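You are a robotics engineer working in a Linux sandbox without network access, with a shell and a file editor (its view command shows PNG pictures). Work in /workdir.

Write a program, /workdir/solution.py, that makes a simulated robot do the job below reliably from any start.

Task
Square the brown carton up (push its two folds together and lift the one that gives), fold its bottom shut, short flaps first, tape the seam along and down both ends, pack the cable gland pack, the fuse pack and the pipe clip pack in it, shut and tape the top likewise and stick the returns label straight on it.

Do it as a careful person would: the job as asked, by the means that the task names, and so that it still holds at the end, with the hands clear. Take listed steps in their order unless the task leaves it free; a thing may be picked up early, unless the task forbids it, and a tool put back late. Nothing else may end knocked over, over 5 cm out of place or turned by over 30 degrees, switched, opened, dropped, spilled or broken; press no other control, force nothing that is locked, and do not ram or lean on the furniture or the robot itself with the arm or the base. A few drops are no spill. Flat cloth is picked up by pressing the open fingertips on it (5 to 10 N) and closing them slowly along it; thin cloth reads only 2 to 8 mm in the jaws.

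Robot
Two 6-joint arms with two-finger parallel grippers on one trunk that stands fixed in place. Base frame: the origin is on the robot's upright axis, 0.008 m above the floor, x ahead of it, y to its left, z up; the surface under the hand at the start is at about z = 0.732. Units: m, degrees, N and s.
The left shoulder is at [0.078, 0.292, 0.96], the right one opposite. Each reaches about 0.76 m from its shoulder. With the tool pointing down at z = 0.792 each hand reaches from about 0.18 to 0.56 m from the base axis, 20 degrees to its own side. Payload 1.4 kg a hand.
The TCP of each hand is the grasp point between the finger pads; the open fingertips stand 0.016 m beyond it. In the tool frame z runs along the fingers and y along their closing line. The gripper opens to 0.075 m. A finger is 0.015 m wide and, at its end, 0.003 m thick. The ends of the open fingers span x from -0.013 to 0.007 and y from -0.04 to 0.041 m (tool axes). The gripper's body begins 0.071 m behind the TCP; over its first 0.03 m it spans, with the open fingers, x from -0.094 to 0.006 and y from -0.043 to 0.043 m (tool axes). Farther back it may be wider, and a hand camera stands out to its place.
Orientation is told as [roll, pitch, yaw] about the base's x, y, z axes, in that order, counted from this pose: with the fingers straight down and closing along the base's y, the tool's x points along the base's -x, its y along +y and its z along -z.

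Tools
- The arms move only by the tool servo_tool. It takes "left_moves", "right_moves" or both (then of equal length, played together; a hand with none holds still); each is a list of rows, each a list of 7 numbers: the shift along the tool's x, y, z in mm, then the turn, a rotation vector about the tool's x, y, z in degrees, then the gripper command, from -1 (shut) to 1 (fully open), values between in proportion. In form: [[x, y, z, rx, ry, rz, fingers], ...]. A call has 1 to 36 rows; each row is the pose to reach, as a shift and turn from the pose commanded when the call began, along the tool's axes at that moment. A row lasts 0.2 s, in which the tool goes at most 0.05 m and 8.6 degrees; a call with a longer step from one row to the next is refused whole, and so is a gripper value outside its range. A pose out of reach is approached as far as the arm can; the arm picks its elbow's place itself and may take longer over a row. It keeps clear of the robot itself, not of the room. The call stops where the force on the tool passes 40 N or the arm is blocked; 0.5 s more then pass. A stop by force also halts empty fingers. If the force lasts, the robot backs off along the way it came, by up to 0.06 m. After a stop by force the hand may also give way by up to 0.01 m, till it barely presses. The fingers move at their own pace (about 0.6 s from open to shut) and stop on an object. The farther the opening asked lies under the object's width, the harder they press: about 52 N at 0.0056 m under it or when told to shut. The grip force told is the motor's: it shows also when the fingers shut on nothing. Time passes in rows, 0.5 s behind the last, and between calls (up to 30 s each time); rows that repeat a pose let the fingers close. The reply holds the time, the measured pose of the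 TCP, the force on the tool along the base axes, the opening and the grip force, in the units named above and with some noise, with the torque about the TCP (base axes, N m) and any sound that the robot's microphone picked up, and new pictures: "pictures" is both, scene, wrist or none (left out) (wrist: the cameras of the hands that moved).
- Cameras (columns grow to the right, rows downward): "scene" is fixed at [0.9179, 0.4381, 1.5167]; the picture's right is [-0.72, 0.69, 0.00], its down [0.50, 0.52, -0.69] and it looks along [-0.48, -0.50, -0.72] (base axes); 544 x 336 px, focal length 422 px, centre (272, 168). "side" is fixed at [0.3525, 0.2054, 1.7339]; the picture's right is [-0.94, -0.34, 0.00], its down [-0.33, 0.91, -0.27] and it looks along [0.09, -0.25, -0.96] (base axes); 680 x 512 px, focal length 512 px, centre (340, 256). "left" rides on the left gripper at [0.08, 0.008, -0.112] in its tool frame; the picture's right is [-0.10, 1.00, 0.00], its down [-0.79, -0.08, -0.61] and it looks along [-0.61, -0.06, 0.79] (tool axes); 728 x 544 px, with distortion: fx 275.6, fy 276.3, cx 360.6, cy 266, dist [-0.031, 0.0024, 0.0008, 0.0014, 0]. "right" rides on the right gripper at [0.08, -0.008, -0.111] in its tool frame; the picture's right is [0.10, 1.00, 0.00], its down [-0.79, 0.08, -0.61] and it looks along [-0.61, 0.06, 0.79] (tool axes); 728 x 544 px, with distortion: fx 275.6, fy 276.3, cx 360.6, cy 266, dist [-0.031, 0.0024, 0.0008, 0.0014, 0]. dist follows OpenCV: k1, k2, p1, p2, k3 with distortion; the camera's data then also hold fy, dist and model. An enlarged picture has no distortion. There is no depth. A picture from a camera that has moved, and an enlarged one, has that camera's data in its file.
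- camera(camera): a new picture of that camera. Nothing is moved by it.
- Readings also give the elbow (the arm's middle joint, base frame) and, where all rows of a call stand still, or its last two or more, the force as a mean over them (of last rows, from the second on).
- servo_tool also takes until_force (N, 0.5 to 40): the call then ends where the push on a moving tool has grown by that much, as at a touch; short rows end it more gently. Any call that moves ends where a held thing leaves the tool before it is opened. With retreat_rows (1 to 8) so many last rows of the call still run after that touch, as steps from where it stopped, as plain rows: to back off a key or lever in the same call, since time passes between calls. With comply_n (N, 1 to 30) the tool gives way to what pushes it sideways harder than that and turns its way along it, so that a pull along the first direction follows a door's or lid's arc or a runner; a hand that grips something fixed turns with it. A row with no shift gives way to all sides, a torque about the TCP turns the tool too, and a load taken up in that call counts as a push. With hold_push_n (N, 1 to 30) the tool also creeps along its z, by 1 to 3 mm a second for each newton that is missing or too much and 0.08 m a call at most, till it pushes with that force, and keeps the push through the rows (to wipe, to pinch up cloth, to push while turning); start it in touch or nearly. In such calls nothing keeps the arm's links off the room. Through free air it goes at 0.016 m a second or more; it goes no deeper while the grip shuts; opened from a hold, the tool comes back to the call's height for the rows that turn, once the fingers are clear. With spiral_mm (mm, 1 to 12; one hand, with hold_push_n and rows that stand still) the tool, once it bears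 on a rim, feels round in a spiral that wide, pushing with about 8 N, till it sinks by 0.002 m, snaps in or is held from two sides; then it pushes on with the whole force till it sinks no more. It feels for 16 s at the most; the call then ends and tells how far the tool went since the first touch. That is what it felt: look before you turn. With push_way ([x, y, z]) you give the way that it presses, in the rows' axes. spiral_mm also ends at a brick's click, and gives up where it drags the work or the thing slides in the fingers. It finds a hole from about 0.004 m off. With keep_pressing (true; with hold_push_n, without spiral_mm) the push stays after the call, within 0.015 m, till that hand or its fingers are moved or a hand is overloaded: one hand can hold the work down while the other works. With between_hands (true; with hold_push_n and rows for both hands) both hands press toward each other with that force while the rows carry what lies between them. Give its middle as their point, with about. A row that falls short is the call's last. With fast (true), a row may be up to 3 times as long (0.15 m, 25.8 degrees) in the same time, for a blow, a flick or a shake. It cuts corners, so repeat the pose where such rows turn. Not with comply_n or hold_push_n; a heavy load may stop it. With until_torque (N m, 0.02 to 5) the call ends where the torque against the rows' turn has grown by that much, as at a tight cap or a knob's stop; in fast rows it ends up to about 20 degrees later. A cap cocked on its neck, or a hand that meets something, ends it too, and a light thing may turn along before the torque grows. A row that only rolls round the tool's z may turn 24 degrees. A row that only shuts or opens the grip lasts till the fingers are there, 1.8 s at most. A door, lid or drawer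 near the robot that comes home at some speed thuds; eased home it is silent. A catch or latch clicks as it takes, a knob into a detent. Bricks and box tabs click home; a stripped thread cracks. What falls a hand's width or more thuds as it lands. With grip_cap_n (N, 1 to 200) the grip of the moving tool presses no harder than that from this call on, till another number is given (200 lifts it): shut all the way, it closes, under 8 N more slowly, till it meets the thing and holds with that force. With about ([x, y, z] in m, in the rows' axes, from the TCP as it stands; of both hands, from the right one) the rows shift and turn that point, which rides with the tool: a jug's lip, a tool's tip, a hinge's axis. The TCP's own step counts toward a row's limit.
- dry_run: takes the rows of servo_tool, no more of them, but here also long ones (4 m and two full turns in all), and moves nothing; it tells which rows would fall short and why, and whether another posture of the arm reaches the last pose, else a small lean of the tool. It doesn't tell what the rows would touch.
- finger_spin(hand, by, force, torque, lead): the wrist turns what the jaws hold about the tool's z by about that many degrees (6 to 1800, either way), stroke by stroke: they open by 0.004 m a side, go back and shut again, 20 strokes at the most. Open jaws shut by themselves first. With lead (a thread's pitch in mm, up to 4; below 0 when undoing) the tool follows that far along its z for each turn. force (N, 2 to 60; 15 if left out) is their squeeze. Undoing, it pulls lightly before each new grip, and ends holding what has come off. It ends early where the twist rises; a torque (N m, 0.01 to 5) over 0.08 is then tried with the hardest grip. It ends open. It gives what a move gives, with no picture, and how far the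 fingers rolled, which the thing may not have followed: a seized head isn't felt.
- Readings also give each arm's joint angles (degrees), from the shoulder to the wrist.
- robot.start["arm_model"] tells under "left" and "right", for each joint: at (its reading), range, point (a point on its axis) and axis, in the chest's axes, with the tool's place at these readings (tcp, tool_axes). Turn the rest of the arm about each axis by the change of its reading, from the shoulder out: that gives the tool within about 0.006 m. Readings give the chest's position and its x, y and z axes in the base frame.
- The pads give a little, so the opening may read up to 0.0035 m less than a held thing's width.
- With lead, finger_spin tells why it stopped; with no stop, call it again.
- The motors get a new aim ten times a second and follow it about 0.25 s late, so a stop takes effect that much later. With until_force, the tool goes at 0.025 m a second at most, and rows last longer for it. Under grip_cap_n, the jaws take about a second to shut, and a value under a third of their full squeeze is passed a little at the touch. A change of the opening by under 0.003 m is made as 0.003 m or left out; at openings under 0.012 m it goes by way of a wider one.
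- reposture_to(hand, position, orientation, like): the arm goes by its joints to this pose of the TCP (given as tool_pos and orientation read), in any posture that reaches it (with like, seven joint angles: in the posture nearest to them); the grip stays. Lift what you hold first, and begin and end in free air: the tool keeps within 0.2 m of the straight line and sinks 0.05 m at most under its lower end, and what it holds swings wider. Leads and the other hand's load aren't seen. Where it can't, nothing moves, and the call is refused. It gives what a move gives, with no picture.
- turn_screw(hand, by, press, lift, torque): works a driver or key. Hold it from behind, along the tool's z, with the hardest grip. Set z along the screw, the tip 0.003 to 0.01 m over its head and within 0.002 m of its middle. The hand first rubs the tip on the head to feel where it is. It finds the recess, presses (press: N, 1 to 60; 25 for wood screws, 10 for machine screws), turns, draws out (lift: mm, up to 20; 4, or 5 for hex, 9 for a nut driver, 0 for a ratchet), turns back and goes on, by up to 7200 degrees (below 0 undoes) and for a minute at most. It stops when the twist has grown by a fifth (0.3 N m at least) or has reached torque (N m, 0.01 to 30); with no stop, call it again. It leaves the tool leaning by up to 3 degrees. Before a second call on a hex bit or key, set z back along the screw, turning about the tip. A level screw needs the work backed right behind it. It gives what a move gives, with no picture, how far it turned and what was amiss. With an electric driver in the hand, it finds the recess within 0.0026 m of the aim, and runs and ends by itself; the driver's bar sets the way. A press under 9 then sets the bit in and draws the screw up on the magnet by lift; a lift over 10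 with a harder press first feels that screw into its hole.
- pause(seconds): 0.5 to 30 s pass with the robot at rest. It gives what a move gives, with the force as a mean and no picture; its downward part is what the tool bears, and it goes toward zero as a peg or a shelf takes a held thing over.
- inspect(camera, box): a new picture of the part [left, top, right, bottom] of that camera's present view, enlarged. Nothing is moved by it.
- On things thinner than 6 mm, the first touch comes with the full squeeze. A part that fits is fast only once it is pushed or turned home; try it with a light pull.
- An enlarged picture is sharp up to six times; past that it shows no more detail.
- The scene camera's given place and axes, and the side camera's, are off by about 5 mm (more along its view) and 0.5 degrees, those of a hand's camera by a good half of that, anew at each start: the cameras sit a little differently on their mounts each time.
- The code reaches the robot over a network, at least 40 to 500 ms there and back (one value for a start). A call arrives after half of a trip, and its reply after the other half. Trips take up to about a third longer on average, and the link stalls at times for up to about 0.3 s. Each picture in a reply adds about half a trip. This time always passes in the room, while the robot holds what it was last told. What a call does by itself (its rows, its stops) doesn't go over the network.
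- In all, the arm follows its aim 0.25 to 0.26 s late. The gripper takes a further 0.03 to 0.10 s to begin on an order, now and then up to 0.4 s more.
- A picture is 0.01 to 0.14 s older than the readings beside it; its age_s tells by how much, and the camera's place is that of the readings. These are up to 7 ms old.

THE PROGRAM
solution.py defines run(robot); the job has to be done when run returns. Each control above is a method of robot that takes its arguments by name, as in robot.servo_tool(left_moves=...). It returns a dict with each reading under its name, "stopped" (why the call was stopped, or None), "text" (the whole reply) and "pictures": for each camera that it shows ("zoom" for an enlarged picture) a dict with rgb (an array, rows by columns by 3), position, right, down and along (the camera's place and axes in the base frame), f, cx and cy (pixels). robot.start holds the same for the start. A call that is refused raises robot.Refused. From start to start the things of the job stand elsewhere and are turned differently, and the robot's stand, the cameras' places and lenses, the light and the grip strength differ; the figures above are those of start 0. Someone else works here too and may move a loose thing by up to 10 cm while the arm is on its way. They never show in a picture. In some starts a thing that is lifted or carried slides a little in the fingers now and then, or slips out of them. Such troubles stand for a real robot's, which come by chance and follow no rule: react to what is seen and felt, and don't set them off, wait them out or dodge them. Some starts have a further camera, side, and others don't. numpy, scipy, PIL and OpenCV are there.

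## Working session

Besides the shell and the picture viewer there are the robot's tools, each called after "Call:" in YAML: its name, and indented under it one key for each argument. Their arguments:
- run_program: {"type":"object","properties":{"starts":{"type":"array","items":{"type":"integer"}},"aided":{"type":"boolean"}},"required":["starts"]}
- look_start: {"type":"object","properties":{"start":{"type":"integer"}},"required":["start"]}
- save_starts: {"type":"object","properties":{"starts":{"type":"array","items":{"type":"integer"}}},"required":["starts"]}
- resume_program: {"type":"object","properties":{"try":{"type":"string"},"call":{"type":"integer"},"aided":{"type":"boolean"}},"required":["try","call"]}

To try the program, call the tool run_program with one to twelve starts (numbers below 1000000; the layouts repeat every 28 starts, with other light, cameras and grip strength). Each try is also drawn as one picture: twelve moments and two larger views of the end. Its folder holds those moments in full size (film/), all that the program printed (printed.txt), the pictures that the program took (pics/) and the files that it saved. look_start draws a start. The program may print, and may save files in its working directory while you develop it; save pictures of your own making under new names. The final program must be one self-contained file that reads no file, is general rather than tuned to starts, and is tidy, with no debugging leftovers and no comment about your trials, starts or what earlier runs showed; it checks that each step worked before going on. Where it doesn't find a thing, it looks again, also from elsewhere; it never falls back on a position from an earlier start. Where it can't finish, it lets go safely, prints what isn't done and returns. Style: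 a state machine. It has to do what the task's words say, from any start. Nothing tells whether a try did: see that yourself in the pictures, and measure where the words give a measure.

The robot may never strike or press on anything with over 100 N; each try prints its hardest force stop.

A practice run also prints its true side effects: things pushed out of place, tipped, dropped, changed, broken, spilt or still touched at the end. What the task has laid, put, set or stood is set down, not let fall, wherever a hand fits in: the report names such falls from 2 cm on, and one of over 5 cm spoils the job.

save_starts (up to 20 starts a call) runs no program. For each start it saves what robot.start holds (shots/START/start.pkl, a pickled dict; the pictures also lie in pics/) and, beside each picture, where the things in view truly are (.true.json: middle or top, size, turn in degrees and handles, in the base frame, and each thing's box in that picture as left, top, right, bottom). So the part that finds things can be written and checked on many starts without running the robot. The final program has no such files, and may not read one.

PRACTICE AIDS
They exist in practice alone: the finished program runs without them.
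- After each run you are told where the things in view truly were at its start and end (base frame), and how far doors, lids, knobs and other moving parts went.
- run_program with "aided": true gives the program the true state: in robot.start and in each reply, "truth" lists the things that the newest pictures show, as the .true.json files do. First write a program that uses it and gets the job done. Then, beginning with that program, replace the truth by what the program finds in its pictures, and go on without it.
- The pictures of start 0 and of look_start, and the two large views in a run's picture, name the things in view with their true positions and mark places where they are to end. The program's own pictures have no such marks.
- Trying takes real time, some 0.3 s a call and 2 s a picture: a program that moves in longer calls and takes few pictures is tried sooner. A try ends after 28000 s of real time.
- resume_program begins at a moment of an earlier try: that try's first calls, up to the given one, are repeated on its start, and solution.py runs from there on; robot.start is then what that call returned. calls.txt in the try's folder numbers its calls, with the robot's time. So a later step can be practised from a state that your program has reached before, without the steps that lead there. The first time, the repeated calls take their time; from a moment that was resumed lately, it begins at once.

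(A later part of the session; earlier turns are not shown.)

```bash
cd /workdir && cat core.py
```

```text
import re

import cv2
import numpy as np
from scipy.optimize import least_squares
from scipy.spatial.distance import cdist
from scipy.spatial.transform import Rotation

X, Y, Z = np.eye(3)
DOWN = np.diag([-1.0, 1.0, -1.0])


class Setback(Exception):
    """A step did not come out as it should."""


# ---------------------------------------------------------------- geometry

def unit(v):
    v = np.asarray(v, float)
    return v / np.linalg.norm(v)


def cross(a, b):
    a, b = np.asarray(a, float), np.asarray(b, float)
    return a[..., [1, 2, 0]] * b[..., [2, 0, 1]] - a[..., [2, 0, 1]] * b[..., [1, 2, 0]]


def sin(deg):
    return np.sin(np.radians(deg))


def cos(deg):
    return np.cos(np.radians(deg))


def wrap(deg, period=360):
    return (deg + period / 2) % period - period / 2


def heading(v):
    return np.degrees(np.arctan2(v[1], v[0]))


def rot(axis, deg):
    x, y, z = unit(axis)
    K = np.array([[0, -z, y], [z, 0, -x], [-y, x, 0]])
    return np.eye(3) + sin(deg) * K + (1 - cos(deg)) * K @ K


def rotvec(R):
    return Rotation.from_matrix(R).as_rotvec(degrees=True)


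def rpy(roll, pitch, yaw):
    return rot(Z, yaw) @ rot(Y, pitch) @ rot(X, roll) @ DOWN


def aim(z, x=None, y=None):
    """Axes whose z is given and whose x (or y) lies as near as it can to the one given."""
    z = unit(z)
    x = unit(cross(cross(z, x) if y is None else y, z))
    return np.column_stack([x, cross(z, x), z])


def pose(p=(0, 0, 0), R=None):
    T = np.eye(4)
    T[:3, 3] = p
    if R is not None:
        T[:3, :3] = R
    return T


def inv(T):
    return pose(-T[:3, :3].T @ T[:3, 3], T[:3, :3].T)


def app(T, p):
    return np.asarray(p, float) @ T[:3, :3].T + T[:3, 3]


def shifted(T, d):
    return pose(T[:3, 3] + d, T[:3, :3])


def turned(T, point, axis, deg):
    R = rot(axis, deg)
    return pose(point - R @ point, R) @ T


def apart(A, B):
    """Distance and angle between two poses."""
    c = (np.trace(A[:3, :3].T @ B[:3, :3]) - 1) / 2
    return np.linalg.norm(A[:3, 3] - B[:3, 3]), np.degrees(np.arccos(np.clip(c, -1, 1)))


def blend(A, B, t):
    w = rotvec(A[:3, :3].T @ B[:3, :3])
    R = A[:3, :3] @ Rotation.from_rotvec(w * t, degrees=True).as_matrix()
    return pose(A[:3, 3] * (1 - t) + B[:3, 3] * t, R)


# ---------------------------------------------------------------- the arms

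JOINT_LOW = np.array([-148, -88, 2, -88, 2, -118.0])
JOINT_HIGH = np.array([173, 118, 175, 88, 178, 118.0])
STIFFNESS = np.array([80, 80, 80, 10, 10, 10.0])        # N m per radian
DEAD_BAND = np.array([0.1, 0.6, 0.5, 0.6, 0.4, 0.3])    # degrees by which friction holds a joint back
UPPER_ARM, FOREARM, WRIST_LINK, ELBOW_OFFSET = 0.264, 0.2522, 0.074, np.radians(13.76)
WRIST = np.array([-0.0441, 0, -0.1664])                 # in tool axes
TIP = np.array([0, 0, 0.016])
OPEN = 0.075


def dot(a, b):
    return (a * b).sum(-1)


def ik(sign, T):
    """Joint angles of the left (+1) or right (-1) arm for tool poses, and the reach left over."""
    x, z = T[..., :3, 0], T[..., :3, 2]
    W = T[..., :3, 3] + T[..., :3, :3] @ WRIST - [0.06, 0.3 * sign, 0.96]
    az = np.arctan2(W[..., 1], W[..., 0])
    out = np.multiply.outer(np.cos(az), X) + np.multiply.outer(np.sin(az), Y)
    phi = np.arctan2(dot(z, out), z[..., 2]) % (2 * np.pi)
    r = dot(W, out) - 0.02 - WRIST_LINK * np.sin(phi)
    h = W[..., 2] - WRIST_LINK * np.cos(phi)
    span = np.hypot(r, h)
    bend = np.arccos(np.clip((span ** 2 - UPPER_ARM ** 2 - FOREARM ** 2) / (2 * UPPER_ARM * FOREARM), -1, 1))
    q2 = np.arctan2(r, h) - np.arctan2(FOREARM * np.sin(bend), UPPER_ARM + FOREARM * np.cos(bend))
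    q3 = bend + ELBOW_OFFSET
    q5 = np.pi / 2 + sign * np.arcsin(np.clip(cross(out, z)[..., 2], -1, 1))
    a5 = -np.cos(phi)[..., None] * out + np.multiply.outer(np.sin(phi), Z)
    q6 = sign * np.arctan2(dot(cross(a5, x), z), -dot(a5, x))
    return np.degrees(np.stack([-sign * az, q2, q3, phi - q2 - q3, q5, q6], -1)), UPPER_ARM + FOREARM - span


def fk(sign, q):
    """Tool poses for joint angles, with a point on and the direction of each joint's axis."""
    q = np.moveaxis(np.radians(q), -1, 0)[..., None]
    out = np.cos(q[0]) * X - sign * np.sin(q[0]) * Y
    side = cross(Z, out)

    def lean(a):
        return np.sin(a) * out + np.cos(a) * Z

    base = np.array([0.06, 0.3 * sign, 0.96]) + 0 * out
    shoulder = base + 0.02 * out
    elbow = shoulder + UPPER_ARM * lean(q[1])
    cuff = elbow + FOREARM * lean(q[1] + q[2] - ELBOW_OFFSET)
    phi = q[1] + q[2] + q[3]
    wrist = cuff + WRIST_LINK * lean(phi)
    a5 = lean(phi - np.pi / 2)
    z = np.sin(q[4]) * lean(phi) - sign * np.cos(q[4]) * side
    x = sign * np.sin(q[5]) * cross(z, a5) - np.cos(q[5]) * a5
    T = np.zeros(x.shape[:-1] + (4, 4))
    T[..., :3, :] = np.stack([x, cross(z, x), z, wrist - WRIST[0] * x - WRIST[2] * z], -1)
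    T[..., 3, 3] = 1
    return (T, np.stack([base, shoulder, elbow, cuff, wrist, wrist], -2),
            np.stack([0 * out - sign * Z, side, side, side, sign * a5, -sign * z], -2))


def leeway(sign, T):
    """How far poses are inside the arm's limits, in degrees or millimetres of reach."""
    q, slack = ik(sign, T)
    return np.minimum(np.minimum(q - JOINT_LOW, JOINT_HIGH - q).min(-1), slack * 1000)


# Balls (x, y, z, radius; millimetres, tool axes) that enclose one finger and the rest of the hand.
FINGER_BALLS = np.array([(1, 1, 12, 5), (-3, 2, 0, 8), (-3, 4, -16, 9), (-18, 4, -18, 9), (-6, 10, -34, 12),
                         (-30, 10, -36, 12), (-8, 13, -55, 14), (-33, 13, -55, 14), (-58, 13, -55, 14),
                         (-83, 13, -60, 14)]) / 1000
HAND_BALLS = np.array([(x, y, -75, 18) for x in (-9, -44, -79) for y in (-30, 0, 30)]
                      + [(-44, 0, z, 34) for z in (-105, -135, -165, -190)]
                      + [(x, 0, -122, 10) for x in (0, 20, 40, 60)] + [(87, 0, -122, 17), (-83, 0, -100, 20)]) / 1000


class Block:
    """An oriented box that the arms keep clear of."""

    def __init__(self, T, size, middle=(0, 0, 0)):
        self.T, self.half = T @ pose(middle), np.asarray(size, float) / 2

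    def distance(self, points):
        d = np.abs((points - self.T[:3, 3]) @ self.T[:3, :3]) - self.half
        return np.linalg.norm(np.maximum(d, 0), axis=-1) + np.minimum(d.max(-1), 0)


class Balls:
    """Balls (x, y, z, radius) that an arm keeps clear of."""

    def __init__(self, balls):
        self.balls = balls

    def distance(self, points):
        d = cdist(points.reshape(-1, 3), self.balls[:, :3]) - self.balls[:, 3]
        return d.min(1).reshape(points.shape[:-1])


TRUNK = [Block(pose((0.0, 0, 0.8)), (0.22, 0.8, 0.16)), Block(pose((-0.03, 0, 1.3)), (0.08, 0.08, 1.0)),
         Block(pose((0.06, 0.3, 0.9)), (0.08, 0.08, 0.16)), Block(pose((0.06, -0.3, 0.9)), (0.08, 0.08, 0.16))]


class Way:
    """A waypoint: where the tool is to be, the force it is to exert there and its opening."""

    def __init__(self, T, force=(0, 0, 0), gap=None):
        self.T, self.force, self.gap = T, np.asarray(force, float), gap


class Arm:
    """One soft arm. Commands lead the wanted pose by what load and friction take away."""

    def __init__(self, name, reply):
        self.name, self.sign = name, 1 if name == 'left' else -1
        self.read(reply)
        self.order = self.gap
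        self.carry()
        self.halted()

    def read(self, reply):
        self.T = pose(reply[self.name + '_tool_pos'], rpy(*reply[self.name + '_orientation']))
        self.gap = reply[self.name + '_finger_gap']

    def halted(self):
        self.command, self.goal = self.T, self.T
        self.force, self.lead, self.trim = np.zeros(3), np.zeros(6), np.zeros(6)

    def carry(self, weight=0.0, middle=TIP, contact=TIP, balls=()):
        """Tells the arm what it holds: its weight, middle, working point and shape, in tool axes."""
        self.weight, self.middle, self.contact, self.load = weight, middle, contact, np.reshape(balls, (-1, 4))

    def balls(self, q, gap=None):
        """The balls that enclose the arm and its load at these joint angles."""
        finger = FINGER_BALLS + [0, (self.gap if gap is None else gap) / 2, 0, 0]
        local = np.vstack([finger, finger * [1, -1, 1, 1], HAND_BALLS, self.load])
        T, joints, axes = fk(self.sign, q)
        hand = np.swapaxes(T[..., :3, :3] @ local[:, :3].T, -1, -2) + T[..., None, :3, 3]
        elbow, cuff, wrist = joints[..., 2, :], joints[..., 3, :], joints[..., 4, :]
        crook = elbow + 0.24 * cross(cuff - elbow, axes[..., 2, :])
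        links = [wrist + d * self.sign * axes[..., 4, :] for d in (0.035, 0.065)]
        links += [cuff + t * (crook - cuff) for t in np.linspace(0, 1, 6)] + [elbow]
        middles = np.concatenate([hand, np.stack(links, -2)], -2)
        radii = np.concatenate([local[:, 3], [0.04] * len(links)])
        return np.concatenate([middles, np.broadcast_to(radii[:, None], middles.shape[:-1] + (1,))], -1)

    def clearance(self, q, obstacles, gap=None):
        balls = self.balls(q, gap)
        return np.min([(o.distance(balls[..., :3]) - balls[..., 3]).min(-1) for o in obstacles], 0)

    def route(self, T, obstacles, gap, margin=0.025):
        """Poses that lead the arm to T past the obstacles when joined in joint space, or None."""
        ends = np.array([ik(self.sign, self.goal)[0], ik(self.sign, T)[0]])
        room = np.minimum(self.clearance(ends, obstacles, gap) - 0.003, margin)

        def free(a, b):
            q = np.linspace(a, b, int(np.abs(b - a).max() / 2.5) + 2)
            need = np.minimum((room + 0.0006 * np.abs(q[:, None] - ends).max(-1)).min(1), margin)
            return (self.clearance(q, obstacles, gap) >= need).all()

        if free(*ends):
            return [T]
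        rng = np.random.default_rng(0)
        trees, weight = ([[ends[0]]], [[ends[1]]]), np.array([1, 1, 0.8, 0.5, 0.4, 0.2])
        for i in range(1500):
            spread = (8 + i / 15) / np.sqrt(weight)
            q = np.clip(rng.normal(ends[0] + rng.random() * (ends[1] - ends[0]), spread), JOINT_LOW + 8, JOINT_HIGH - 8)
            if q[2] < 25 or np.abs(ik(self.sign, fk(self.sign, q)[0])[0] - q).max() > 1 or not free(q, q):
                continue
            joined = []
            for tree in trees:
                near = sorted(tree, key=lambda path: np.linalg.norm((path[-1] - q) * weight))[:3]
                path = next((path for path in near if free(path[-1], q)), None)
                if path is not None:
                    tree.append(path + [q])
                    joined.append(path)
            if len(joined) == 2:
                path, at, poses = joined[0] + [q] + joined[1][::-1], 0, []
                while at < len(path) - 1:
                    at = next(k for k in range(len(path) - 1, at, -1) if k == at + 1 or free(path[at], path[k]))
                    poses.append(fk(self.sign, path[at])[0])
                return poses
        return None

    def levers(self, q, point):
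        """Motion of a point of the tool per radian of each joint."""
        T, points, axes = fk(self.sign, q)
        return cross(axes, app(T, point) - points)

    def step(self, T, force):
        """Moves the goal on to T and returns the command that brings the tool there."""
        q = ik(self.sign, T)[0]
        change = q - ik(self.sign, self.goal)[0]
        self.lead = np.clip(self.lead + change / 0.4, -1, 1)
        self.trim = self.trim * np.exp(-np.abs(change).max() / 25)
        self.goal, self.force = T, force
        torque = self.levers(q, self.contact) @ force + self.levers(q, self.middle) @ (self.weight * Z)
        return fk(self.sign, q + np.degrees(torque / STIFFNESS) + self.lead * DEAD_BAND + self.trim)[0]

    def error(self):
        """Where the contact point is, less where it is meant to be."""
        return app(self.T, self.contact) - app(self.goal, self.contact)

    def correct(self, blocked=()):
        """Works the remaining error into the next command, except along blocked directions."""
        goal = shifted(self.goal, sum((d * (d @ self.error()) for d in blocked), np.zeros(3)))
        miss = ik(self.sign, goal)[0] - ik(self.sign, self.T)[0]
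        off = np.abs(miss) > 0.12
        self.trim = self.trim + 0.8 * miss * off
        self.lead = np.where(off & (miss * self.lead < 0), 0.5 * np.sign(miss), self.lead)

    def push(self):
        """The force that the contact point exerts, reckoned from how far the joints are bent."""
        q = ik(self.sign, self.T)[0]
        torque = STIFFNESS * np.radians(ik(self.sign, self.command)[0] - q)
        torque -= self.levers(q, self.middle) @ (self.weight * Z)
        trust = 1 / (STIFFNESS * (DEAD_BAND + 0.1))
        return np.linalg.lstsq(self.levers(q, self.contact) * trust[:, None], torque * trust, rcond=None)[0]


class Body:
    """Both arms and the cameras."""

    def __init__(self, robot):
        self.robot = robot
        self.left, self.right = self.arms = Arm('left', robot.start), Arm('right', robot.start)

    def take(self, reply):
        for arm in self.arms:
            arm.read(reply)
        return reply

    def move(self, left=None, right=None, speed=0.2, rest=0, by_joints=False, **options):
        """Leads the arms through waypoints together. Returns False if a stop cut that short."""
        ways = {}
        for arm, way in ((self.left, left), (self.right, right)):
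            if way is not None:
                ways[arm] = [w if isinstance(w, Way) else Way(w) for w in (way if isinstance(way, list) else [way])]
        rows = []
        for i in range(max(map(len, ways.values()))):
            legs = {arm: (Way(arm.goal, arm.force, arm.order), way[min(i, len(way) - 1)]) for arm, way in ways.items()}
            count = max(self.rows_for(arm, a.T, b.T, speed, by_joints) for arm, (a, b) in legs.items())
            for t in np.arange(1, count + 1) / count:
                rows.append({})
                for arm, (a, b) in legs.items():
                    if by_joints:
                        T = fk(arm.sign, (1 - t) * ik(arm.sign, a.T)[0] + t * ik(arm.sign, b.T)[0])[0]
                    else:
                        T = blend(a.T, b.T, t)
                    arm.order = a.gap if b.gap is None else b.gap if by_joints else (1 - t) * a.gap + t * b.gap
                    rows[-1][arm] = arm.step(T, (1 - t) * a.force + t * b.force), arm.order
        return self.play(rows + rows[-1:] * rest, options)

    @staticmethod
    def rows_for(arm, A, B, speed, by_joints):
        length, angle = apart(A, B)
        if by_joints:
            angle = max(angle, np.abs(ik(arm.sign, A)[0] - ik(arm.sign, B)[0]).max())
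        return max(1, int(np.ceil(max(length / (0.2 * speed), angle / min(8.3, 3 + 25 * speed)))))

    def play(self, rows, options):
        """Sends rows of commands. Something that slides out of a hand which carries nothing is no reason to stop."""
        while rows:
            batch, last = [], {arm: arm.command for arm in rows[0]}
            for row in rows:
                parts = max(self.rows_for(arm, last[arm], T, 0.24, False) for arm, (T, _) in row.items())
                batch += [{arm: (blend(last[arm], T, (k + 1) / parts), gap) for arm, (T, gap) in row.items()}
                          for k in range(parts)]
                last = {arm: T for arm, (T, _) in row.items()}
            moves = {}
            for arm in last:
                steps = [(inv(arm.command) @ row[arm][0], row[arm][1]) for row in batch[:36]]
                moves[arm.name + '_moves'] = [
                    [*(1000 * D[:3, 3]).tolist(), *rotvec(D[:3, :3]).tolist(), min(1.0, float(2 * gap / OPEN - 1))]
                    for D, gap in steps]
                arm.command = batch[:36][-1][arm][0]
            reply = self.take(self.robot.servo_tool(**moves, **options))
            stop = reply['stopped'] or ('would meet' in reply['text'] and 'the arms are in each other\'s way')
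            rows = batch[int(re.search(r'\d+|$', stop).group() or 36) if stop else 36:]
            if stop and 'left the tool' in stop and not any(arm.weight and arm.name + ' hand' in stop for arm in last):
                rows = rows or batch[-1:]
                for arm in last:
                    arm.command = arm.T
            elif stop:
                for arm in last:
                    arm.halted()
                return False
        return True

    def go(self, arm, way, **options):
        return self.move(**{arm.name: way}, **options)

    def other(self, arm):
        return self.right if arm is self.left else self.left

    def travel(self, arm, T, obstacles, gap=None):
        """Takes an arm to T through free air."""
        other = self.other(arm)
        obstacles = obstacles + TRUNK + [Balls(other.balls(ik(other.sign, other.T)[0]))]
        poses = arm.route(T, obstacles, max(arm.gap, gap or 0))
        if poses is None:
            raise Setback('no free way for the %s arm' % arm.name)
        if not self.go(arm, [Way(P, gap=gap) for P in poses], by_joints=True):
            raise Setback('the %s arm met something on its way' % arm.name)

    def settle(self, *arms, within=0.002, blocked=(), tries=3):
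        """Corrects the arms until their contact points are where they are meant to be."""
        for _ in range(tries):
            off = [arm for arm in arms if
                   np.linalg.norm(arm.error() - sum((d * (d @ arm.error()) for d in blocked), np.zeros(3))) > within]
            if not off:
                return
            for arm in off:
                arm.correct(blocked)
            self.move(**{arm.name: Way(arm.goal, arm.force) for arm in off})

    def grip(self, arm, gap, cap=200):
        self.go(arm, Way(arm.goal, arm.force, gap), rest=7, grip_cap_n=cap)
        return arm.gap
```

```bash
cd /workdir && cat plan.py dev.py s1.py s2.py s3.py
```

```text
# ---------------------------------------------------------------- choosing how to hold the tool

ATTITUDES = np.array([rot(Z, az) @ rot(Y, -lean) @ rot(Z, spin - az) @ DOWN for lean in range(0, 91, 10)
                      for az in np.linspace(0, 360, max(1, round(36 * sin(lean))), endpoint=False)
                      for spin in range(0, 360, 15)])


def at(points, R, contact=TIP):
    """Tool poses, one for each attitude and point, that bring the contact to the points."""
    points = np.reshape(points, (-1, 3))
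    T = np.zeros(R.shape[:-2] + (len(points), 4, 4))
    T[..., :3, :3] = R[..., None, :, :]
    T[..., :3, 3] = points - (R @ contact)[..., None, :]
    T[..., 3, 3] = 1
    return T


def choose(arm, options, obstacles, gap=0.0, cost=0.0):
    """Of several sequences of poses, the one that best keeps from the arm's limits and from the
    obstacles, which are given for each pose. The fingers' ends may touch things."""
    free = leeway(arm.sign, options).min(1)
    score = np.where(free > 2, -3 * np.exp(-free.clip(0) / 7) - cost, -np.inf)
    order = np.argsort(-score)[:600]
    order = order[np.isfinite(score[order])]
    if not len(order):
        raise Setback('the %s arm cannot reach' % arm.name)
    q = ik(arm.sign, options[order])[0]
    balls = np.stack([arm.balls(q[:, k], g) for k, g in enumerate(np.broadcast_to(gap, q.shape[1]))], 1)
    balls = np.delete(balls, [0, 1, 10, 11], -2)
    far = np.linalg.norm(balls[0, 0, :, :3] - app(options[order[0], 0], TIP), axis=-1)
    room = np.min([(o.distance(balls[:, k, :, :3]) - balls[:, k, :, 3]) / np.minimum(0.3 * far, 0.03)
                   for k, some in enumerate(obstacles) for o in some + TRUNK], (0, 2))
    best = np.argmax(score[order] - 3 * np.exp(-3 * room))
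    print('choose', arm.name, 'free %.0f room %.2f' % (free[order[best]], room[best]), 'z', options[order[best], 0, :3, 2].round(2), 'x', options[order[best], 0, :3, 0].round(2))
    if room[best] < -0.1:
        raise Setback('the %s arm has no room' % arm.name)
    return options[order[best]]


LENGTH, WIDTH, HEIGHT, FLAP, BOARD = 0.22, 0.15, 0.1, 0.075, 0.004


def flap_frame(B, side, angle=0.0):
    """The frame of an upper flap: origin on its hinge, z toward its edge, x out of its outer face.
    Sides count from the right end: 0 and 2 are the short flaps."""
    hinge = (0.11 + 0.002, 0, 0.047) if side % 2 == 0 else (0.075 + 0.002, 0, 0.0505)
    return B @ pose(R=rot(Z, 90 * side)) @ pose(hinge, rot(Y, -angle))


def carton_blocks(B, angles=(0, 0, 0, 0)):
    blocks = []
    for side, angle in enumerate(angles):
        span = LENGTH if side % 2 else WIDTH
        blocks.append(Block(flap_frame(B, side), (BOARD, span, 0.175), (0, 0, -0.0875)))
        blocks.append(Block(flap_frame(B, side, angle), (BOARD, span, FLAP), (0, 0, FLAP / 2)))
    return blocks
import pickle
np.set_printoptions(precision=3, suppress=True, linewidth=160)
_pk = open('log.pkl', 'wb'); _log = open('log.txt', 'w'); _print = print
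def print(*a): _print(*a, file=_log, flush=True)
def fmt(v, k=1): return ','.join(f'{x * k:.0f}' for x in v)
class Counted:
    def __init__(s, r, n): s.r = r; s.n = n; s.start = r.start; s.Refused = r.Refused
    def __getattr__(s, name):
        def call(**kw):
            s.n += 1
            return getattr(s.r, name)(**kw)
        return call
class Dev(Body):
    def __init__(s, robot):
        s.truth = {}; s.mem = {}; s.cams = {}
        super().__init__(Counted(robot, RESUME['n'] if RESUME else 0))
        if RESUME:
            st = pickle.loads(RESUME['state']); s.truth = st['truth']; s.mem = st['mem']
            for a, d in zip(s.arms, st['arms']): a.__dict__.update(d)
        s.take(robot.start)
    def take(s, o):
        s.fresh = {t['name']: t for t in o.get('truth') or []}; s.truth.update(s.fresh)
        if 'left_tool_pos' in o:
            s.o = o; super().take(o)
        if o.get('stopped'): print('STOP', s.robot.n, o['stopped'][11:].split('; the comm')[0])
        for k in o:
            if 'out of reach' in k: print('SHORT', s.robot.n, k[:5], str(o[k])[-90:])
        h = re.findall('heard: (.*)', o.get('text', ''))
        if h and h != ['rip']: print('SOUND', s.robot.n, h)
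        return o
    def play(s, rows, options):
        for arm in rows[0]:
            T = np.array([r[arm][0] for r in rows]); T = T[leeway(arm.sign, T).argmin()]
            if leeway(arm.sign, T) < 0.01: print('!! reach', s.robot.n + 1, arm.name, ik(arm.sign, T)[0].round(0))
        r = super().play(rows, options); s.save()
        return r
    def save(s):
        pickle.dump(dict(n=s.robot.n, arms=[a.__dict__ for a in s.arms], truth=s.truth, fresh=list(s.fresh), mem=s.mem, o={k: v for k, v in s.o.items() if k not in ('pictures', 'truth')}), _pk); _pk.flush()
    def rep(s, tag='', *arms):
        print(s.robot.n, tag, ' || '.join(f"{a.name[0]} p {fmt(app(a.T, a.contact), 1000)} e {fmt(a.error(), 1000)} r {fmt(rotvec(a.T[:3, :3] @ a.goal[:3, :3].T))} F {fmt(a.push())} g {a.gap * 1000:.0f}" for a in arms or s.arms))
    def cam(s, c):
        return s.take(s.robot.camera(camera=c))['pictures'][c]
    def zoom(s, cam, p, r):
        if cam not in s.cams or cam in ('left', 'right'):
            s.cams[cam] = s.robot.start['pictures'][cam] if cam in ('scene', 'side') and cam in (s.robot.start.get('pictures') or {}) else s.cam(cam)
        c = s.cams[cam]; H, W = c['rgb'].shape[:2]
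        d = np.array(p) - c['position']; zz = d @ c['along']
        u, v = c['cx'] + c['f'] * (d @ c['right']) / zz, c['cy'] + c['f'] * (d @ c['down']) / zz
        rr = r * c['f'] / zz
        try:
            return s.take(s.robot.inspect(camera=cam, box=[int(max(0, u - rr)), int(max(0, v - rr)), int(min(W, u + rr)), int(min(H, v + rr))]))['pictures']['zoom']
        except s.robot.Refused as e: print('zoom refused', e)
    def angles(s, tag=''):
        c = s.fresh.get('brown carton')
        d = {''.join(w[0] for w in n.split()[2:]): t['now'] for n, t in s.fresh.items() if 'now' in t}
        w = d.get('lw', d.get('rw', 180 - d.get('bw', 999)))
        print(s.robot.n, '   ', tag, 'wall', w, ' '.join(f'{k}={v:.0f}' for k, v in sorted(d.items()) if k[-1] == 'f' and abs(v) > 1), c and (fmt(c['centre'], 1000), c['yaw'], c['tilt']))
        return w
def flat_frame(b):
    c = b.truth['brown carton']
    return pose(np.array(c['centre']) - [0, 0, .002], rot(Z, c['yaw']))
def gun_frame(b):
    g = b.truth['blue tape gun']; R = rot(Z, g['yaw'])
    return pose(np.array(g['centre']) + R @ [0.038, 0.003, -0.029], R)
def news(b):
    for n, t in b.fresh.items():
        if 'tape' in n: print('    ', t)
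def clutter(b, gun=True):
    o = [Block(pose((0.5, 0, b.mem['z'] - 0.1)), (2, 2, 0.2))]
    for n, t in b.truth.items():
        if n.endswith(('pack', 'label', 'feeder')) or (gun and n.endswith('gun')): o.append(Block(pose(t['centre'], rot(Z, t['yaw'])), t['size']))
    return o
def square(b, top=140):
    C = flat_frame(b); cx = C[:3, 0]
    def tip(p, t, off, s):
        R = aim([s * sin(t), 0, -cos(t)], x=[0, -1, 0])
        return C @ pose(np.array(p) - R @ [0, -s * off, 0.016], R)
    tl, tr, gl, gr = 20, 25, 0.004, 0.015; ol, orr = gl / 2 + 0.003, gr / 2 + 0.003
    b.move(Way(tip([-0.12, 0, 0.1], tl, ol, 1), gap=gl), Way(tip([0.27, 0, 0.1], tr, orr, -1), gap=gr))
    b.move(tip([-0.12, 0, 0.002], tl, ol, 1), tip([0.27, 0, 0.007], tr, orr, -1), speed=0.1); b.rep()
    for f, h in ((6, 0), (10, 0), (10, 0.02), (14, 0.025), (18, 0.03), (22, 0.03)):
        b.move(Way(tip([-0.112, 0, 0.004], tl, ol, 1), f * cx - 5 * Z), Way(tip([0.262, 0, h + 0.009], tr, orr, -1), -f * cx + (1 if h else -4) * Z), speed=0.1)
        w = b.angles((f, h)); b.rep()
        if w > 6: break
    def shape(a, f, back=False):
        ph = max(0, a - 70) * 0.6 if not back else max(0, a - 95) * 0.9
        h = np.array([0.11 + 0.04 * min(1, a / 50) - 0.06 * ph / 42, 0, 0.004])
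        L = h + 0.22 * np.array([-cos(ph), 0, sin(ph)]); R = h + 0.15 * np.array([cos(a - ph), 0, sin(a - ph)])
        d = unit(R - L); F = f * C[:3, :3] @ d; k = np.interp(a, [20, 70], [0, 1])
        return (Way(tip(L - 0.004 * d, np.interp(a, [30, 70, 140], [20, 35, 48]), ol, 1), F + (0.5 if ph else -F[2] - 1) * Z),
                Way(tip(R - 0.004 * k * d, np.interp(a, [0, 70, 140], [25, 50, 58]), orr * (1 - k), -1), -F, gap=0.015 + 0.01 * (a > 40)))
    for a, f in ((12, 14), (20, 10), (35, 7), (55, 5), (70, 5), (90, 5), (110, 5), (125, 5), (top, 5)):
        b.move(*shape(a, f), speed=0.1); b.rep(a); b.angles()
    b.zoom('scene', app(C, [0.08, 0, 0.15]), 0.3)
    for a, f in ((120, 3), (95, 1.5), (85, 0.5)):
        b.move(*shape(a, f, True), speed=0.1); b.rep(a); b.angles()
    b.move(shifted(b.left.goal, -0.04 * cx + 0.02 * Z), shifted(b.right.goal, 0.05 * cx), speed=0.05); b.angles()
    b.take(b.robot.pause(seconds=5)); b.angles()
    b.zoom('scene', app(C, [0.08, 0, 0.1]), 0.3)
def wall_way(B, s, lean, tilt=42, out=0.0, f=0.0, at=(0, 0)):
    """B: box frame (x to the right end, z = the side the hands come from). s=+1 left."""
    R = rot(X, lean) @ aim([s * sin(tilt), 0, -cos(tilt)], x=[0, -1, 0])
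    return Way(B @ pose(np.array([-s * (0.114 + out), -s * at[0], at[1]]) - R @ [0, -s * 0.003, 0.016], R), s * f * B[:3, 0], 0)
def roll_plan(B0, B1):
    P = {}
    for s in (1, -1):
        best = []
        for lean in range(-70, 1, 10):
            e = [max((min(20, *(leeway(s, wall_way(B, s, lean, tilt, out=o).T) for o in (0, 0.03))), -tilt) for tilt in T) for B, T in ((B0, (30, 40, 50)), (B1, (30, 40, 50, 60, 70, 80)))]
            best.append((round(min(e[0][0], e[1][0])), lean, -e[0][1], -e[1][1]))
        P[s] = max(best)
    return P
def roll(b, B0, B1, f=7, at=(0, 0)):
    P = roll_plan(B0, B1); print(P)
    both = lambda *L: [[wall_way(B, s, P[s][1], P[s][2] * (1 - t) + t * P[s][3], at=at, **k) for B, t, k in L] for s in (1, -1)]
    b.move(*both((shifted(B0, 0.1 * Z), 0, dict(out=0.05))), by_joints=True)
    b.move(*both((B0, 0, dict(out=0.03)), (B0, 0, {}), (B0, 0, dict(f=f))), speed=0.1); b.rep(); b.angles()
    path = []
    for t in np.linspace(0, 1, 7):
        B = blend(B0, B1, t); low = np.abs(B[2, :3]) @ [0.114, 0.079, 0.126]
        B[2, 3] = b.mem['z'] + low + 0.02; path.append((B, t, dict(f=f)))
    b.move(*both(*path), speed=0.12); b.rep(); b.angles()
    b.move(*both((B1, 1, dict(f=f)), (B1, 1, {}), (B1, 1, dict(out=0.03))), speed=0.06); b.rep(); b.angles()
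def box_now(b):
    t = b.truth; P = lambda n: np.array(t['brown carton' + n]['centre'])
    if 'brown carton' in b.fresh and 'brown carton back wall' in b.fresh: c = (P('') + P(' back wall')) / 2
    else: c = (P(' left wall') + P(' right wall')) / 2
    return c, heading(P(' right wall') - P(' left wall'))
def stand_up(b, B0, B1, arm, sx):
    def hold(B, bend, back=0.0, gap=None):
        H = B @ pose([0, 0.077, 0.0505], rot(X, -bend))
        return Way(H @ pose([0, 0, 0.055 + back], aim(-Z, x=[sx, 0, 0])), gap=gap)
    first = hold(B0, 0).T; first = turned(first, first[:3, 3], B0[:3, 0], -25)
    print([ik(arm.sign, T)[0].round() for T in (first, hold(B1, -3).T)])
    O = clutter(b) + [Block(B0, (0.25, 0.16, 0.25))]
    b.travel(b.left, pose([0.35, 0.3, 1.0], rpy(0, -30, -20)), O)
    b.travel(arm, shifted(first, 0.06 * B0[:3, 2]), O, 0.05); b.angles()
    b.go(arm, first, speed=0.1); b.rep('', arm); b.angles()
    b.go(arm, [hold(B0, 25, gap=0.02)], speed=0.1); b.rep('', arm); b.angles()
    b.grip(arm, 0, 20); b.rep('', arm); b.angles()
    arm.carry(1.0)
    for ts in ((0.15, 0.3), (0.45, 0.6), (0.75, 0.9, 1)):
        path = []
        for t in ts:
            B = blend(B0, B1, t); low = np.abs(B[2, :3]) @ [0.114, 0.079, 0.126]
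            B[2, 3] = b.mem['z'] + low + 0.01; path.append(hold(B, max(-3, 25 - 80 * t)))
        b.go(arm, path, speed=0.1); b.rep('', arm); b.angles()
    arm.carry()
    b.go(arm, hold(B1, -3), speed=0.06); b.rep('', arm); b.angles()
    b.go(arm, [hold(B1, -3, gap=0.04)], rest=3)
    b.go(arm, [hold(B1, -3, 0.06)]); b.rep('', arm); b.angles()
def short_way(B, s, a, tilt, f, lean=5, r=0.055, out=0.0, gap=0.04):
    u = np.array([s * sin(a), 0, cos(a)]); n = np.array([s * cos(a), 0, -sin(a)])
    p = np.array([-s * 0.11, 0, 0.047]) + r * u - (0.004 + out) * n
    R = rot(X, lean) @ aim([s * sin(tilt), 0, -cos(tilt)], x=[-s, 0, 0])
    return Way(B @ pose(p - R @ TIP, R), f * B[:3, :3] @ n, gap)
def shorts(b, B):
    O = clutter(b) + [Block(B, (0.25, 0.16, 0.25))]
    for arm in (b.right, b.left): b.travel(arm, short_way(B, arm.sign, 0, 45, 0, out=0.035).T, O, 0.04)
    for a, t, f in ((0, 45, 0), (20, 45, 2), (45, 45, 4), (70, 42, 4), (90, 40, 4), (110, 35, 4), (135, 25, 4), (150, 20, 4), (120, 30, 1), (90, 40, 0), (60, 45, 0), (30, 45, 0)):
        b.move(*(short_way(B, s, a, t, f) for s in (1, -1)), speed=0.1); b.rep(a); b.angles()
        if a == 135: b.zoom('scene', B[:3, 3] + 0.05 * Z, 0.2)
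def stand2(b, B0, B1, arm):
    def hold(B, bend, psi, back=0.0):
        return flap_frame(B, 1, -bend) @ pose([0, 0, 0.058], rot(X, psi)) @ pose([0, 0, back], aim(-Z, x=-Y))
    def lifted(B, up):
        B = B.copy(); B[2, 3] = b.mem['z'] + np.abs(B[2, :3]) @ [0.114, 0.079, 0.126] + up; return B
    tipped = lambda a: turned(B1, app(B1, [0, -0.079, -0.126]), B1[:3, 0], a)
    opts = []
    for psi in range(-40, 41, 10):
        first = hold(B0, 0, psi); first = turned(first, first[:3, 3], B0[:3, 0], -20)
        last = hold(tipped(22), 0, psi)
        opts.append([shifted(first, 0.06 * B0[:3, 2]), first] + [hold(lifted(blend(B0, B1, t), 0.012), 0, psi) for t in (0.25, 0.4, 0.55, 0.72)] + [last, pose(hold(B1, 0, psi)[:3, 3], last[:3, :3])])
    O = clutter(b)
    P = choose(arm, np.array(opts), [O] * 8, 0.05)
    O = O + [Block(B0, (0.25, 0.16, 0.25))]
    b.travel(b.left, pose([0.35, 0.3, 1.0], rpy(0, -30, -20)), O)
    b.travel(arm, P[0], O, 0.05); b.angles()
    b.go(arm, [P[1], Way(shifted(P[1], 0.015 * Z), gap=0.018)], speed=0.1); b.rep('', arm); b.angles()
    b.grip(arm, 0, 20); b.rep('', arm); b.angles()
    arm.carry(1.0)
    b.go(arm, list(P[2:6]), speed=0.12); b.rep('', arm); b.angles()
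    arm.carry()
    b.go(arm, P[6], speed=0.06); b.rep('', arm); b.angles()
    b.go(arm, [Way(blend(P[6], P[7], t), gap=0.008 + 0.02 * t) for t in (0.25, 0.5, 0.75, 1)], speed=0.05); b.rep('', arm); b.angles()
    b.go(arm, [Way(P[7], gap=0.06), P[7] @ pose([0, 0, -0.07])], speed=0.1); b.rep('', arm); b.angles()


def fold_pair(b, B, sides, angles, gaps, others, r=0.057, shift=0.0, force=9):
    plans = {}; extra = [[] for _ in angles]
    def scene(a):
        A = list(others)
        for s in sides: A[s] = min(a, 135)
        return clutter(b) + carton_blocks(B, A)
    for arm, side in list(zip(b.arms, sides))[::-1]:
        pts = [app(flap_frame(B, side, a), [0.003, shift[arm is b.right], r]) for a in angles]
        O = [scene(a) + e for a, e in zip(angles, extra)]
        want = unit(-Z - 0.5 * flap_frame(B, side)[:3, 0])
        out = flap_frame(B, side)[:3, 0]; facing = ATTITUDES[:, :, 1] @ out
        R = ATTITUDES[np.abs(facing) > 0.7]; facing = R[:, :, 1] @ out
        options = at(pts, R); options[..., :3, 3] -= (np.sign(facing)[:, None] * R[:, :, 1])[:, None] * np.array(gaps)[:, None] / 2
        P = choose(arm, options, O, gaps, 2 * (1 - R[:, :, 2] @ want) + 3 * (R[:, :, 0] @ out) ** 2)
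        extra = [[Balls(arm.balls(ik(arm.sign, T)[0], g))] for T, g in zip(P, gaps)]
        plans[arm] = [Way(T, -min(force, a / 5) * flap_frame(B, side, a)[:3, 0], g) for T, a, g in zip(P, angles, gaps)]
    return plans, scene(angles[0])
```

```bash
cd /workdir && cat s4.py s5.py s6.py e9.py mk.py fake.py viz.py ld.py show.sh last.sh
```

```text
def straddle(B, roll, pitch, gap, d, up):
    H = flap_frame(B, 1, roll)
    R = aim(cos(pitch) * B[:3, 0] - sin(pitch) * H[:3, 2], x=-H[:3, 2])
    inner = app(B, [-0.078, 0.075 - d, 0.051 + up])
    return pose(inner + gap / 2 * H[:3, 0] - R @ [0.01, 0, 0.016], R)
def others(arm, P, gaps):
    return [[Balls(arm.balls(ik(arm.sign, T)[0], g) * [1, 1, 1, 1.3])] for T, g in zip(P, np.broadcast_to(gaps, len(P)))]
def cover(B, a, pitch, yaw=0, x=-0.06, r=0.05):
    gap = min(0.075, 2 * (0.075 - r * sin(a)))
    R = rot(Z, yaw) @ aim(cos(pitch) * B[:3, 0] - sin(pitch) * Z, x=-B[:3, 0] - Z)
    return Way(pose(app(B, [x, 0, 0.0525 + r * cos(a)]) - R @ [0.011, 0, 0.016], R), gap=gap)
def longs(b, B, rest=75):
    L, R = b.arms; C = clutter(b); by = B[:3, 1]
    scene = lambda s, a1=0, a2=0: C + carton_blocks(B, (s, a1, s, a2))
    steps = [(15, 0.065, 0.022, 0.10), (15, 0.065, 0.022, 0.03), (15, 0.065, 0.02, 0), (35, 0.035, 0.011, 0), (60, 0.01, 0.007, 0.002)]
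    gaps = [s[1] for s in steps]
    loose = lambda O: O[:len(C) + 3] + O[len(C) + 4:]
    S = choose(L, np.array([[straddle(B, r, p, g, d, u) for r, g, d, u in steps] for p in range(10, 56, 5)]), [scene(rest), scene(rest), scene(92), loose(scene(92)), loose(scene(92, 0, 30))], gaps)
    pts = [app(B, [0.065, -0.02, 0.049 + u]) for u in (0.09, 0.035, 0, 0, 0)]
    lean = 1 + ATTITUDES[:, 2, 2]
    P = choose(R, at(pts, ATTITUDES), [o + e for o, e in zip([scene(rest), scene(rest), scene(92), scene(92, 30), scene(92, 55)], others(L, S, gaps))], 0, 2 * lean)
    A = (0, 0, 15, 30, 45, 60, 75, 90)
    pts = [app(flap_frame(B, 3, a), [0.003 if i else 0.03, -0.005, 0.06]) for i, a in enumerate(A)]
    Q = choose(R, at(pts, ATTITUDES), [scene(90, 58, a) + others(L, S[-1:], 0)[0] for a in A], 0, 2 * (1 - ATTITUDES[:, :, 2] @ unit(by - Z)))
    b.travel(R, P[0], scene(rest), 0); b.travel(L, S[0], scene(rest), gaps[0])
    for k in range(1, 5):
        assert b.move(Way(S[k], -2 * Z * (k > 1), gaps[k]), Way(P[k], -2 * Z * (k > 1)), speed=0.08); b.angles()
    b.grip(L, 0, 25); b.rep(); b.angles()
    b.move(Way(S[4], -6 * Z), P[0], speed=0.1); b.angles()
    b.travel(R, Q[0], scene(90, 58), 0)
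    b.go(R, Q[1], speed=0.06); b.settle(R, blocked=[by])
    L.carry(contact=app(inv(S[4]), app(B, [-0.005, 0.06, 0.06])))
    for a, r, f in ((3, .06, 4), (8, .06, 7), (15, .061, 9), (25, .062, 10), (35, .063, 10), (50, .062, 9), (65, .06, 8), (80, .06, 8), (90, .06, 9)):
        H = flap_frame(B, 3, a); F = -f * H[:3, 0]
        assert b.move(Way(S[4], -3 * Z - (F @ by) * by), Way(at(app(H, [0.003, -0.005, r]), Q[1][:3, :3])[0], F), speed=0.06)
        b.rep(a); b.angles()
        assert b.fresh['brown carton front bottom flap']['now'] > a - 22
    L.carry()
    b.zoom('scene', B[:3, 3] + 0.05 * Z, 0.2)
    H = flap_frame(B, 1, 40); back = turned(S[4], H[:3, 3], H[:3, 1], 22)
    b.move([Way(back, gap=0.008), Way(shifted(back, 0.010 * H[:3, 0] + 0.008 * Z), gap=0.05)], Way(Q[-1], -13 * Z), speed=0.06, rest=2); b.angles()
    b.move(L.goal @ pose([0, 0, -0.07]), speed=0.1); b.angles()
    g = 0.05
    def press(a, up=0):
        T = cover(B, 90, 45).T
        return shifted(T, app(flap_frame(B, 1, a), [0.003, 0.06, 0.052]) - app(flap_frame(B, 1, 90), [0.003, 0.06, 0.052]) + up * Z)
    b.travel(L, press(15, 0.04), scene(90, 35, 90), g)
    for a in (15, 35, 50, 70, 90):
        b.go(L, Way(press(a), -np.interp(a, [35, 70], [0, 5]) * flap_frame(B, 1, a)[:3, 0]), speed=0.08); b.rep(a); b.angles()
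    b.move(Way(press(90), -13 * Z), Q[-1], speed=0.05); b.go(R, shifted(Q[-1], 0.06 * Z - 0.03 * by)); b.rep(); b.angles()
    b.zoom('scene', B[:3, 3] + 0.05 * Z, 0.2)
ROLLER = np.array([0.105, -0.0555, 0.029])
GUN_BALLS = np.array([(0.03 * cos(a), 0.03 * sin(a), 0.029, 0.031) for a in range(0, 360, 60)] + [(0.07, -0.04, 0.029, 0.028), (0.092, -0.05, 0.015, 0.016), (0.092, -0.05, 0.043, 0.016)] + [(x, -0.02, 0.029, 0.018) for x in (-0.08, -0.11, -0.14, -0.17)])
def gun_grip(tau, gx=-0.085, flip=True, z=0.02):
    return pose([gx, -0.02, z], aim([sin(tau), 0, -cos(tau)], y=[0, -1 if flip else 1, 0]))
def gun_at(p, t, pitch):
    R = aim(cross(Z, t), x=-(cos(45 - pitch) * t + sin(45 - pitch) * Z))
    return pose(p - R @ ROLLER, R)
def look_pose(b, arm, p, O, dist=0.3, want=-Z):
    along = unit([-0.61, -0.06 * arm.sign, 0.79])
    return choose(arm, at(p, ATTITUDES, np.array([0.08, 0.008 * arm.sign, -0.112]) + dist * along), [O], arm.gap, 4 * (1 - ATTITUDES @ along @ want))[0]
def pick_gun(b, G, flip, O, taus=(20,), then=None):
    R = b.right
    opts = np.array([[g @ gun_grip(t, flip=flip) for g in [shifted(G, 0.07 * Z), G] + ([shifted(then, 0.02 * Z), then] if then is not None else [])] for t in taus])
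    P = choose(R, opts, [clutter(b, False)] * opts.shape[1], 0.05)
    b.travel(R, P[0], O + [Block(G, (0.3, 0.13, 0.06), (-0.038, -0.003, 0.03))], 0.05)
    b.go(R, P[1], speed=0.1); b.settle(R); b.grip(R, 0); b.rep('gun', R)
    H = inv(P[1]) @ G
    R.carry(4.3, app(H, [0, -0.01, 0.029]), app(H, ROLLER), np.column_stack([app(H, GUN_BALLS[:, :3]), GUN_BALLS[:, 3]]))
    b.mem['H'] = inv(H)
    if then is None: return b.go(R, P[0], speed=0.1)
    b.go(R, [shifted(P[1], 0.02 * Z), P[2]], speed=0.1); b.go(R, P[3], speed=0.04); R.carry(); b.grip(R, 0.05); b.go(R, shifted(P[3], 0.07 * Z))
def rays(c, px):
    px = np.asarray(px, float).reshape(-1, 1, 2)
    K = np.array([[c['f'], 0, c['cx']], [0, c.get('fy', c['f']), c['cy']], [0, 0, 1]])
    u = cv2.undistortPoints(px, K, np.array(c.get('dist', [0.0] * 5), float))[:, 0]
    return u[:, :1] * c['right'] + u[:, 1:] * c['down'] + c['along']
def ground(c, px, z):
    d = rays(c, px); return c['position'] + d * (z - c['position'][2]) / d[:, 2:]
def see_gun(c, z):
    hsv = cv2.cvtColor(np.asarray(c['rgb'], np.uint8), cv2.COLOR_RGB2HSV)
    n, lab, st, _ = cv2.connectedComponentsWithStats(cv2.morphologyEx(cv2.inRange(hsv, (95, 110, 50), (125, 255, 255)), cv2.MORPH_CLOSE, np.ones((3, 3))))
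    hub = handle = None
    for k in range(1, n):
        if st[k, 4] < 200: continue
        px = np.argwhere(lab == k)[:, ::-1]; P = ground(c, px, z + 0.053)[:, :2].astype(np.float32)
        m, size, a = cv2.minAreaRect(P * 1000); print(m, size)
        if min(size) > 55 and max(size) < 95: hub = np.array(m) / 1000
        if min(size) < 55 and 90 < max(size) < 160: handle = np.array(cv2.minAreaRect(ground(c, px, z + 0.029)[:, :2].astype(np.float32) * 1000)[0]) / 1000
    return pose([*hub, z], rot(Z, heading(hub - handle) - heading([0.123, 0.02])))
class Taper:
    def __init__(s, b, B):
        s.b, s.B, s.R, s.t = b, B, b.right, -B[:3, 0]
    def W(s, x, z, pitch, f=(0, 0)):
        return Way(gun_at(app(s.B, [x, 0, z]), s.t, pitch) @ s.b.mem['H'], f[0] * s.B[:3, 0] + f[1] * Z)
    def say(s, tag):
        R, B = s.R, s.B; h = re.findall('heard: (.*)', s.b.o['text'])
        print(s.b.robot.n, tag, fmt(app(inv(B), app(R.T, R.contact)), 1000), 'e', fmt(B[:3, :3].T @ R.error(), 1000), 'F', *(B[:3, :3].T @ R.push()).round(1), *h)
        return h
    def step(s, x, z, pitch, f=(0, 0), blocked=(), tag='', speed=0.03):
        if blocked is not None: s.R.correct(blocked)
        assert s.b.go(s.R, s.W(x, z, pitch, f), speed=speed)
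        return s.say(tag)
    def shot(s, x=0.1, r=0.08): s.b.zoom('scene', app(s.B, [x, 0, 0.03]), r); s.b.angles()
def run(robot):
    b = Dev(robot); L, R = b.arms; B = b.mem['B']; T = Taper(b, B); off = pose([-0.004, 0.002, 0.008]); B0 = B @ inv(off)
    B1 = shifted(turned(B0, app(B0, [0.06, 0, 0]), Z, 27), [0.0, -0.03, 0]); T1 = Taper(b, B1 @ off)
    O = clutter(b, False) + carton_blocks(B0, (90,) * 4)
    bb = np.array([R.balls(ik(-1, T1.W(*w).T)[0]) for w in ((-0.105, 0.07, -18), (-0.13, 0.06, 0), (-0.126, 0.0, 3), (-0.135, 0.0, -30))]); bb[:, :48, 3] += 0.02
    P = choose(L, at([app(B1, [-0.09, 0.06, 0.047 + u]) for u in (0.015, 0)], ATTITUDES), [carton_blocks(B1, (90,) * 4) + [Balls(bb.reshape(-1, 4))]] * 2, 0)
    T.step(-0.07, 0.085, -30)
    P0 = at([app(B0, [-0.09, 0.06, 0.047 + u]) for u in (0.025, 0)], P[0][:3, :3])
    b.travel(L, P0[0], O, 0); b.settle(L); b.go(L, [P0[1], Way(P0[1], -3 * Z)], speed=0.04, rest=2)
    b.move(Way(P[1], -2 * Z + 2 * unit(P[1][:3, 3] - P0[1][:3, 3])), T1.W(-0.07, 0.085, -30), speed=0.04); b.rep('', L); b.angles()
    b.go(L, Way(shifted(L.goal, L.error() * [1, 1, 0]), -12 * Z)); b.angles()
    c = b.truth['brown carton']; B = pose(c['centre'], rot(Z, c['yaw'])) @ pose([0, 0.077, 0]) @ off; b.mem['B'] = B; T = Taper(b, B); t = T.t
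    for x, z, p in ((-0.11, 0.07, -15), (-0.122, 0.068, -8), (-0.132, 0.06, 0), (-0.132, 0.045, 3)): T.step(x, z, p)
    T.step(-0.126, 0.044, 3, (2, 0), [t])
    for z in np.arange(0.044, -0.002, -0.009): T.step(-0.126, z, 3, (5.5, 0), [t])
    b.angles()
    for p in range(-2, -36, -4):
        x = -0.114 - max(0.012, 0.026 * sin(45 - p) - 0.012 * cos(45 - p))
        if 'snap' in ''.join(T.step(x, z, p, (5.5, 0), [t], tag=p)): break
    else:
        for f in (7, 9):
            if 'snap' in ''.join(T.step(x, z, p, (f, 0), [t], tag=f)): break
    T.step(x, z, p, (0, 0), [t]); T.step(x - 0.03, z, -15); b.angles()
    b.cam('left')
import sys,pickle
files=[a for a in sys.argv[1:] if a.endswith('.py')]; rest=[a for a in sys.argv[1:] if not a.endswith('.py')]
res='RESUME=None\n'
if rest:
    n=int(rest[1]); f=open('runs/'+rest[0]+'/log.pkl','rb'); L=[]
    while True:
        try: L.append(pickle.load(f))
        except EOFError: break
    e=[x for x in L if x['n']<=n][-1]; print('state of call',e['n'])
    res='RESUME=%r\n'%({'n':n,'state':pickle.dumps(e)},)
open('solution.py','w').write(res+''.join(open(f).read() for f in ['core.py','dev.py']+files))
"""Runs solution.py against an ideal robot without contacts, to catch planning errors offline: fake.py try call"""
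import sys,pickle,runpy,numpy as np,os
f=open('runs/'+sys.argv[1]+'/log.pkl','rb'); e=None
while True:
    try: x=pickle.load(f)
    except EOFError: break
    if x['n']<=int(sys.argv[2]): e=x
G=runpy.run_path('solution.py')
class R:
    Refused=RuntimeError
    start=dict(e['o'],truth=[e['truth'][n] for n in e['fresh']],stopped=None)
    def __getattr__(s,n): return lambda **k: dict(stopped=None,text='')
D=G['Dev']; D.zoom=D.cam=lambda *a,**k:None; D.rep=lambda *a:None; D.angles=lambda *a:90
old=D.play
def play(s,rows,o):
    r=old(s,rows,o)
    for a in rows[0]: a.T=a.goal; a.gap=a.order
    return r
D.play=play
try: G['run'](R())
finally: print(open('log.txt').read())
import json
from PIL import Image
def pic(f):
    c=json.load(open(f[:-4]+'.json')); c={k:np.array(v) if isinstance(v,list) else v for k,v in c.items()}; c['rgb']=np.array(Image.open(f).convert('RGB')); return c
def proj(c,P):
    P=np.asarray(P,float); d=P-c['position']; z=d@c['along']; x,y=d@c['right']/z,d@c['down']/z
    k1,k2,p1,p2,k3=c.get('dist',np.zeros(5)); r=x*x+y*y; s=1+k1*r+k2*r*r
    return np.stack([c['cx']+c['f']*(x*s+2*p1*x*y+p2*(r+2*x*x)),c['cy']+c.get('fy',c['f'])*(y*s+p1*(r+2*y*y)+2*p2*x*y)],-1)
def rect(c,T,x0,x1,y0,y1,z,res=0.0005,grid=0.02,gamma=1):
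    x,y=np.meshgrid(np.arange(x0,x1,res),np.arange(y1,y0,-res)); m=proj(c,app(T,np.stack([x,y,0*x+z],-1))).astype(np.float32)
    im=cv2.remap(c['rgb'],m[...,0],m[...,1],cv2.INTER_CUBIC); im=(255*(im/255)**gamma).astype(np.uint8)
    for gx in np.arange(-20,20)*grid:
        for gy in np.arange(-20,20)*grid: cv2.circle(im,(int((gx-x0)/res),int((y1-gy)/res)),3 if gx==gy==0 else 1,(0,255,0),-1)
    return im
def save(*rows): Image.fromarray(np.vstack([np.hstack(r) for r in rows])).save('v/m.png')
import pickle,sys
exec(open('core.py').read()); exec(open('plan.py').read())
np.set_printoptions(precision=3, suppress=True, linewidth=160)
def load(run):
    f=open('runs/'+run+'/log.pkl','rb'); L={}
    while True:
        try: e=pickle.load(f); L[e['n']]=e
        except EOFError: return L
def arms(e):
    A=[Arm(n,e['o']) for n in ('left','right')]
    for a,d in zip(A,e['arms']): a.__dict__.update(d)
    return A
#!/bin/bash
rm -f v/m.png
# show.sh cols width pattern
d=$(/workdir/last.sh); python3 /workdir/mont.py /workdir/v/m.png $1 $2 $(ls $d/pics/*.png | grep -v '/000_' | grep -E "${3:-.}")
#!/bin/bash
ls -dt /workdir/runs/* | head -1
```

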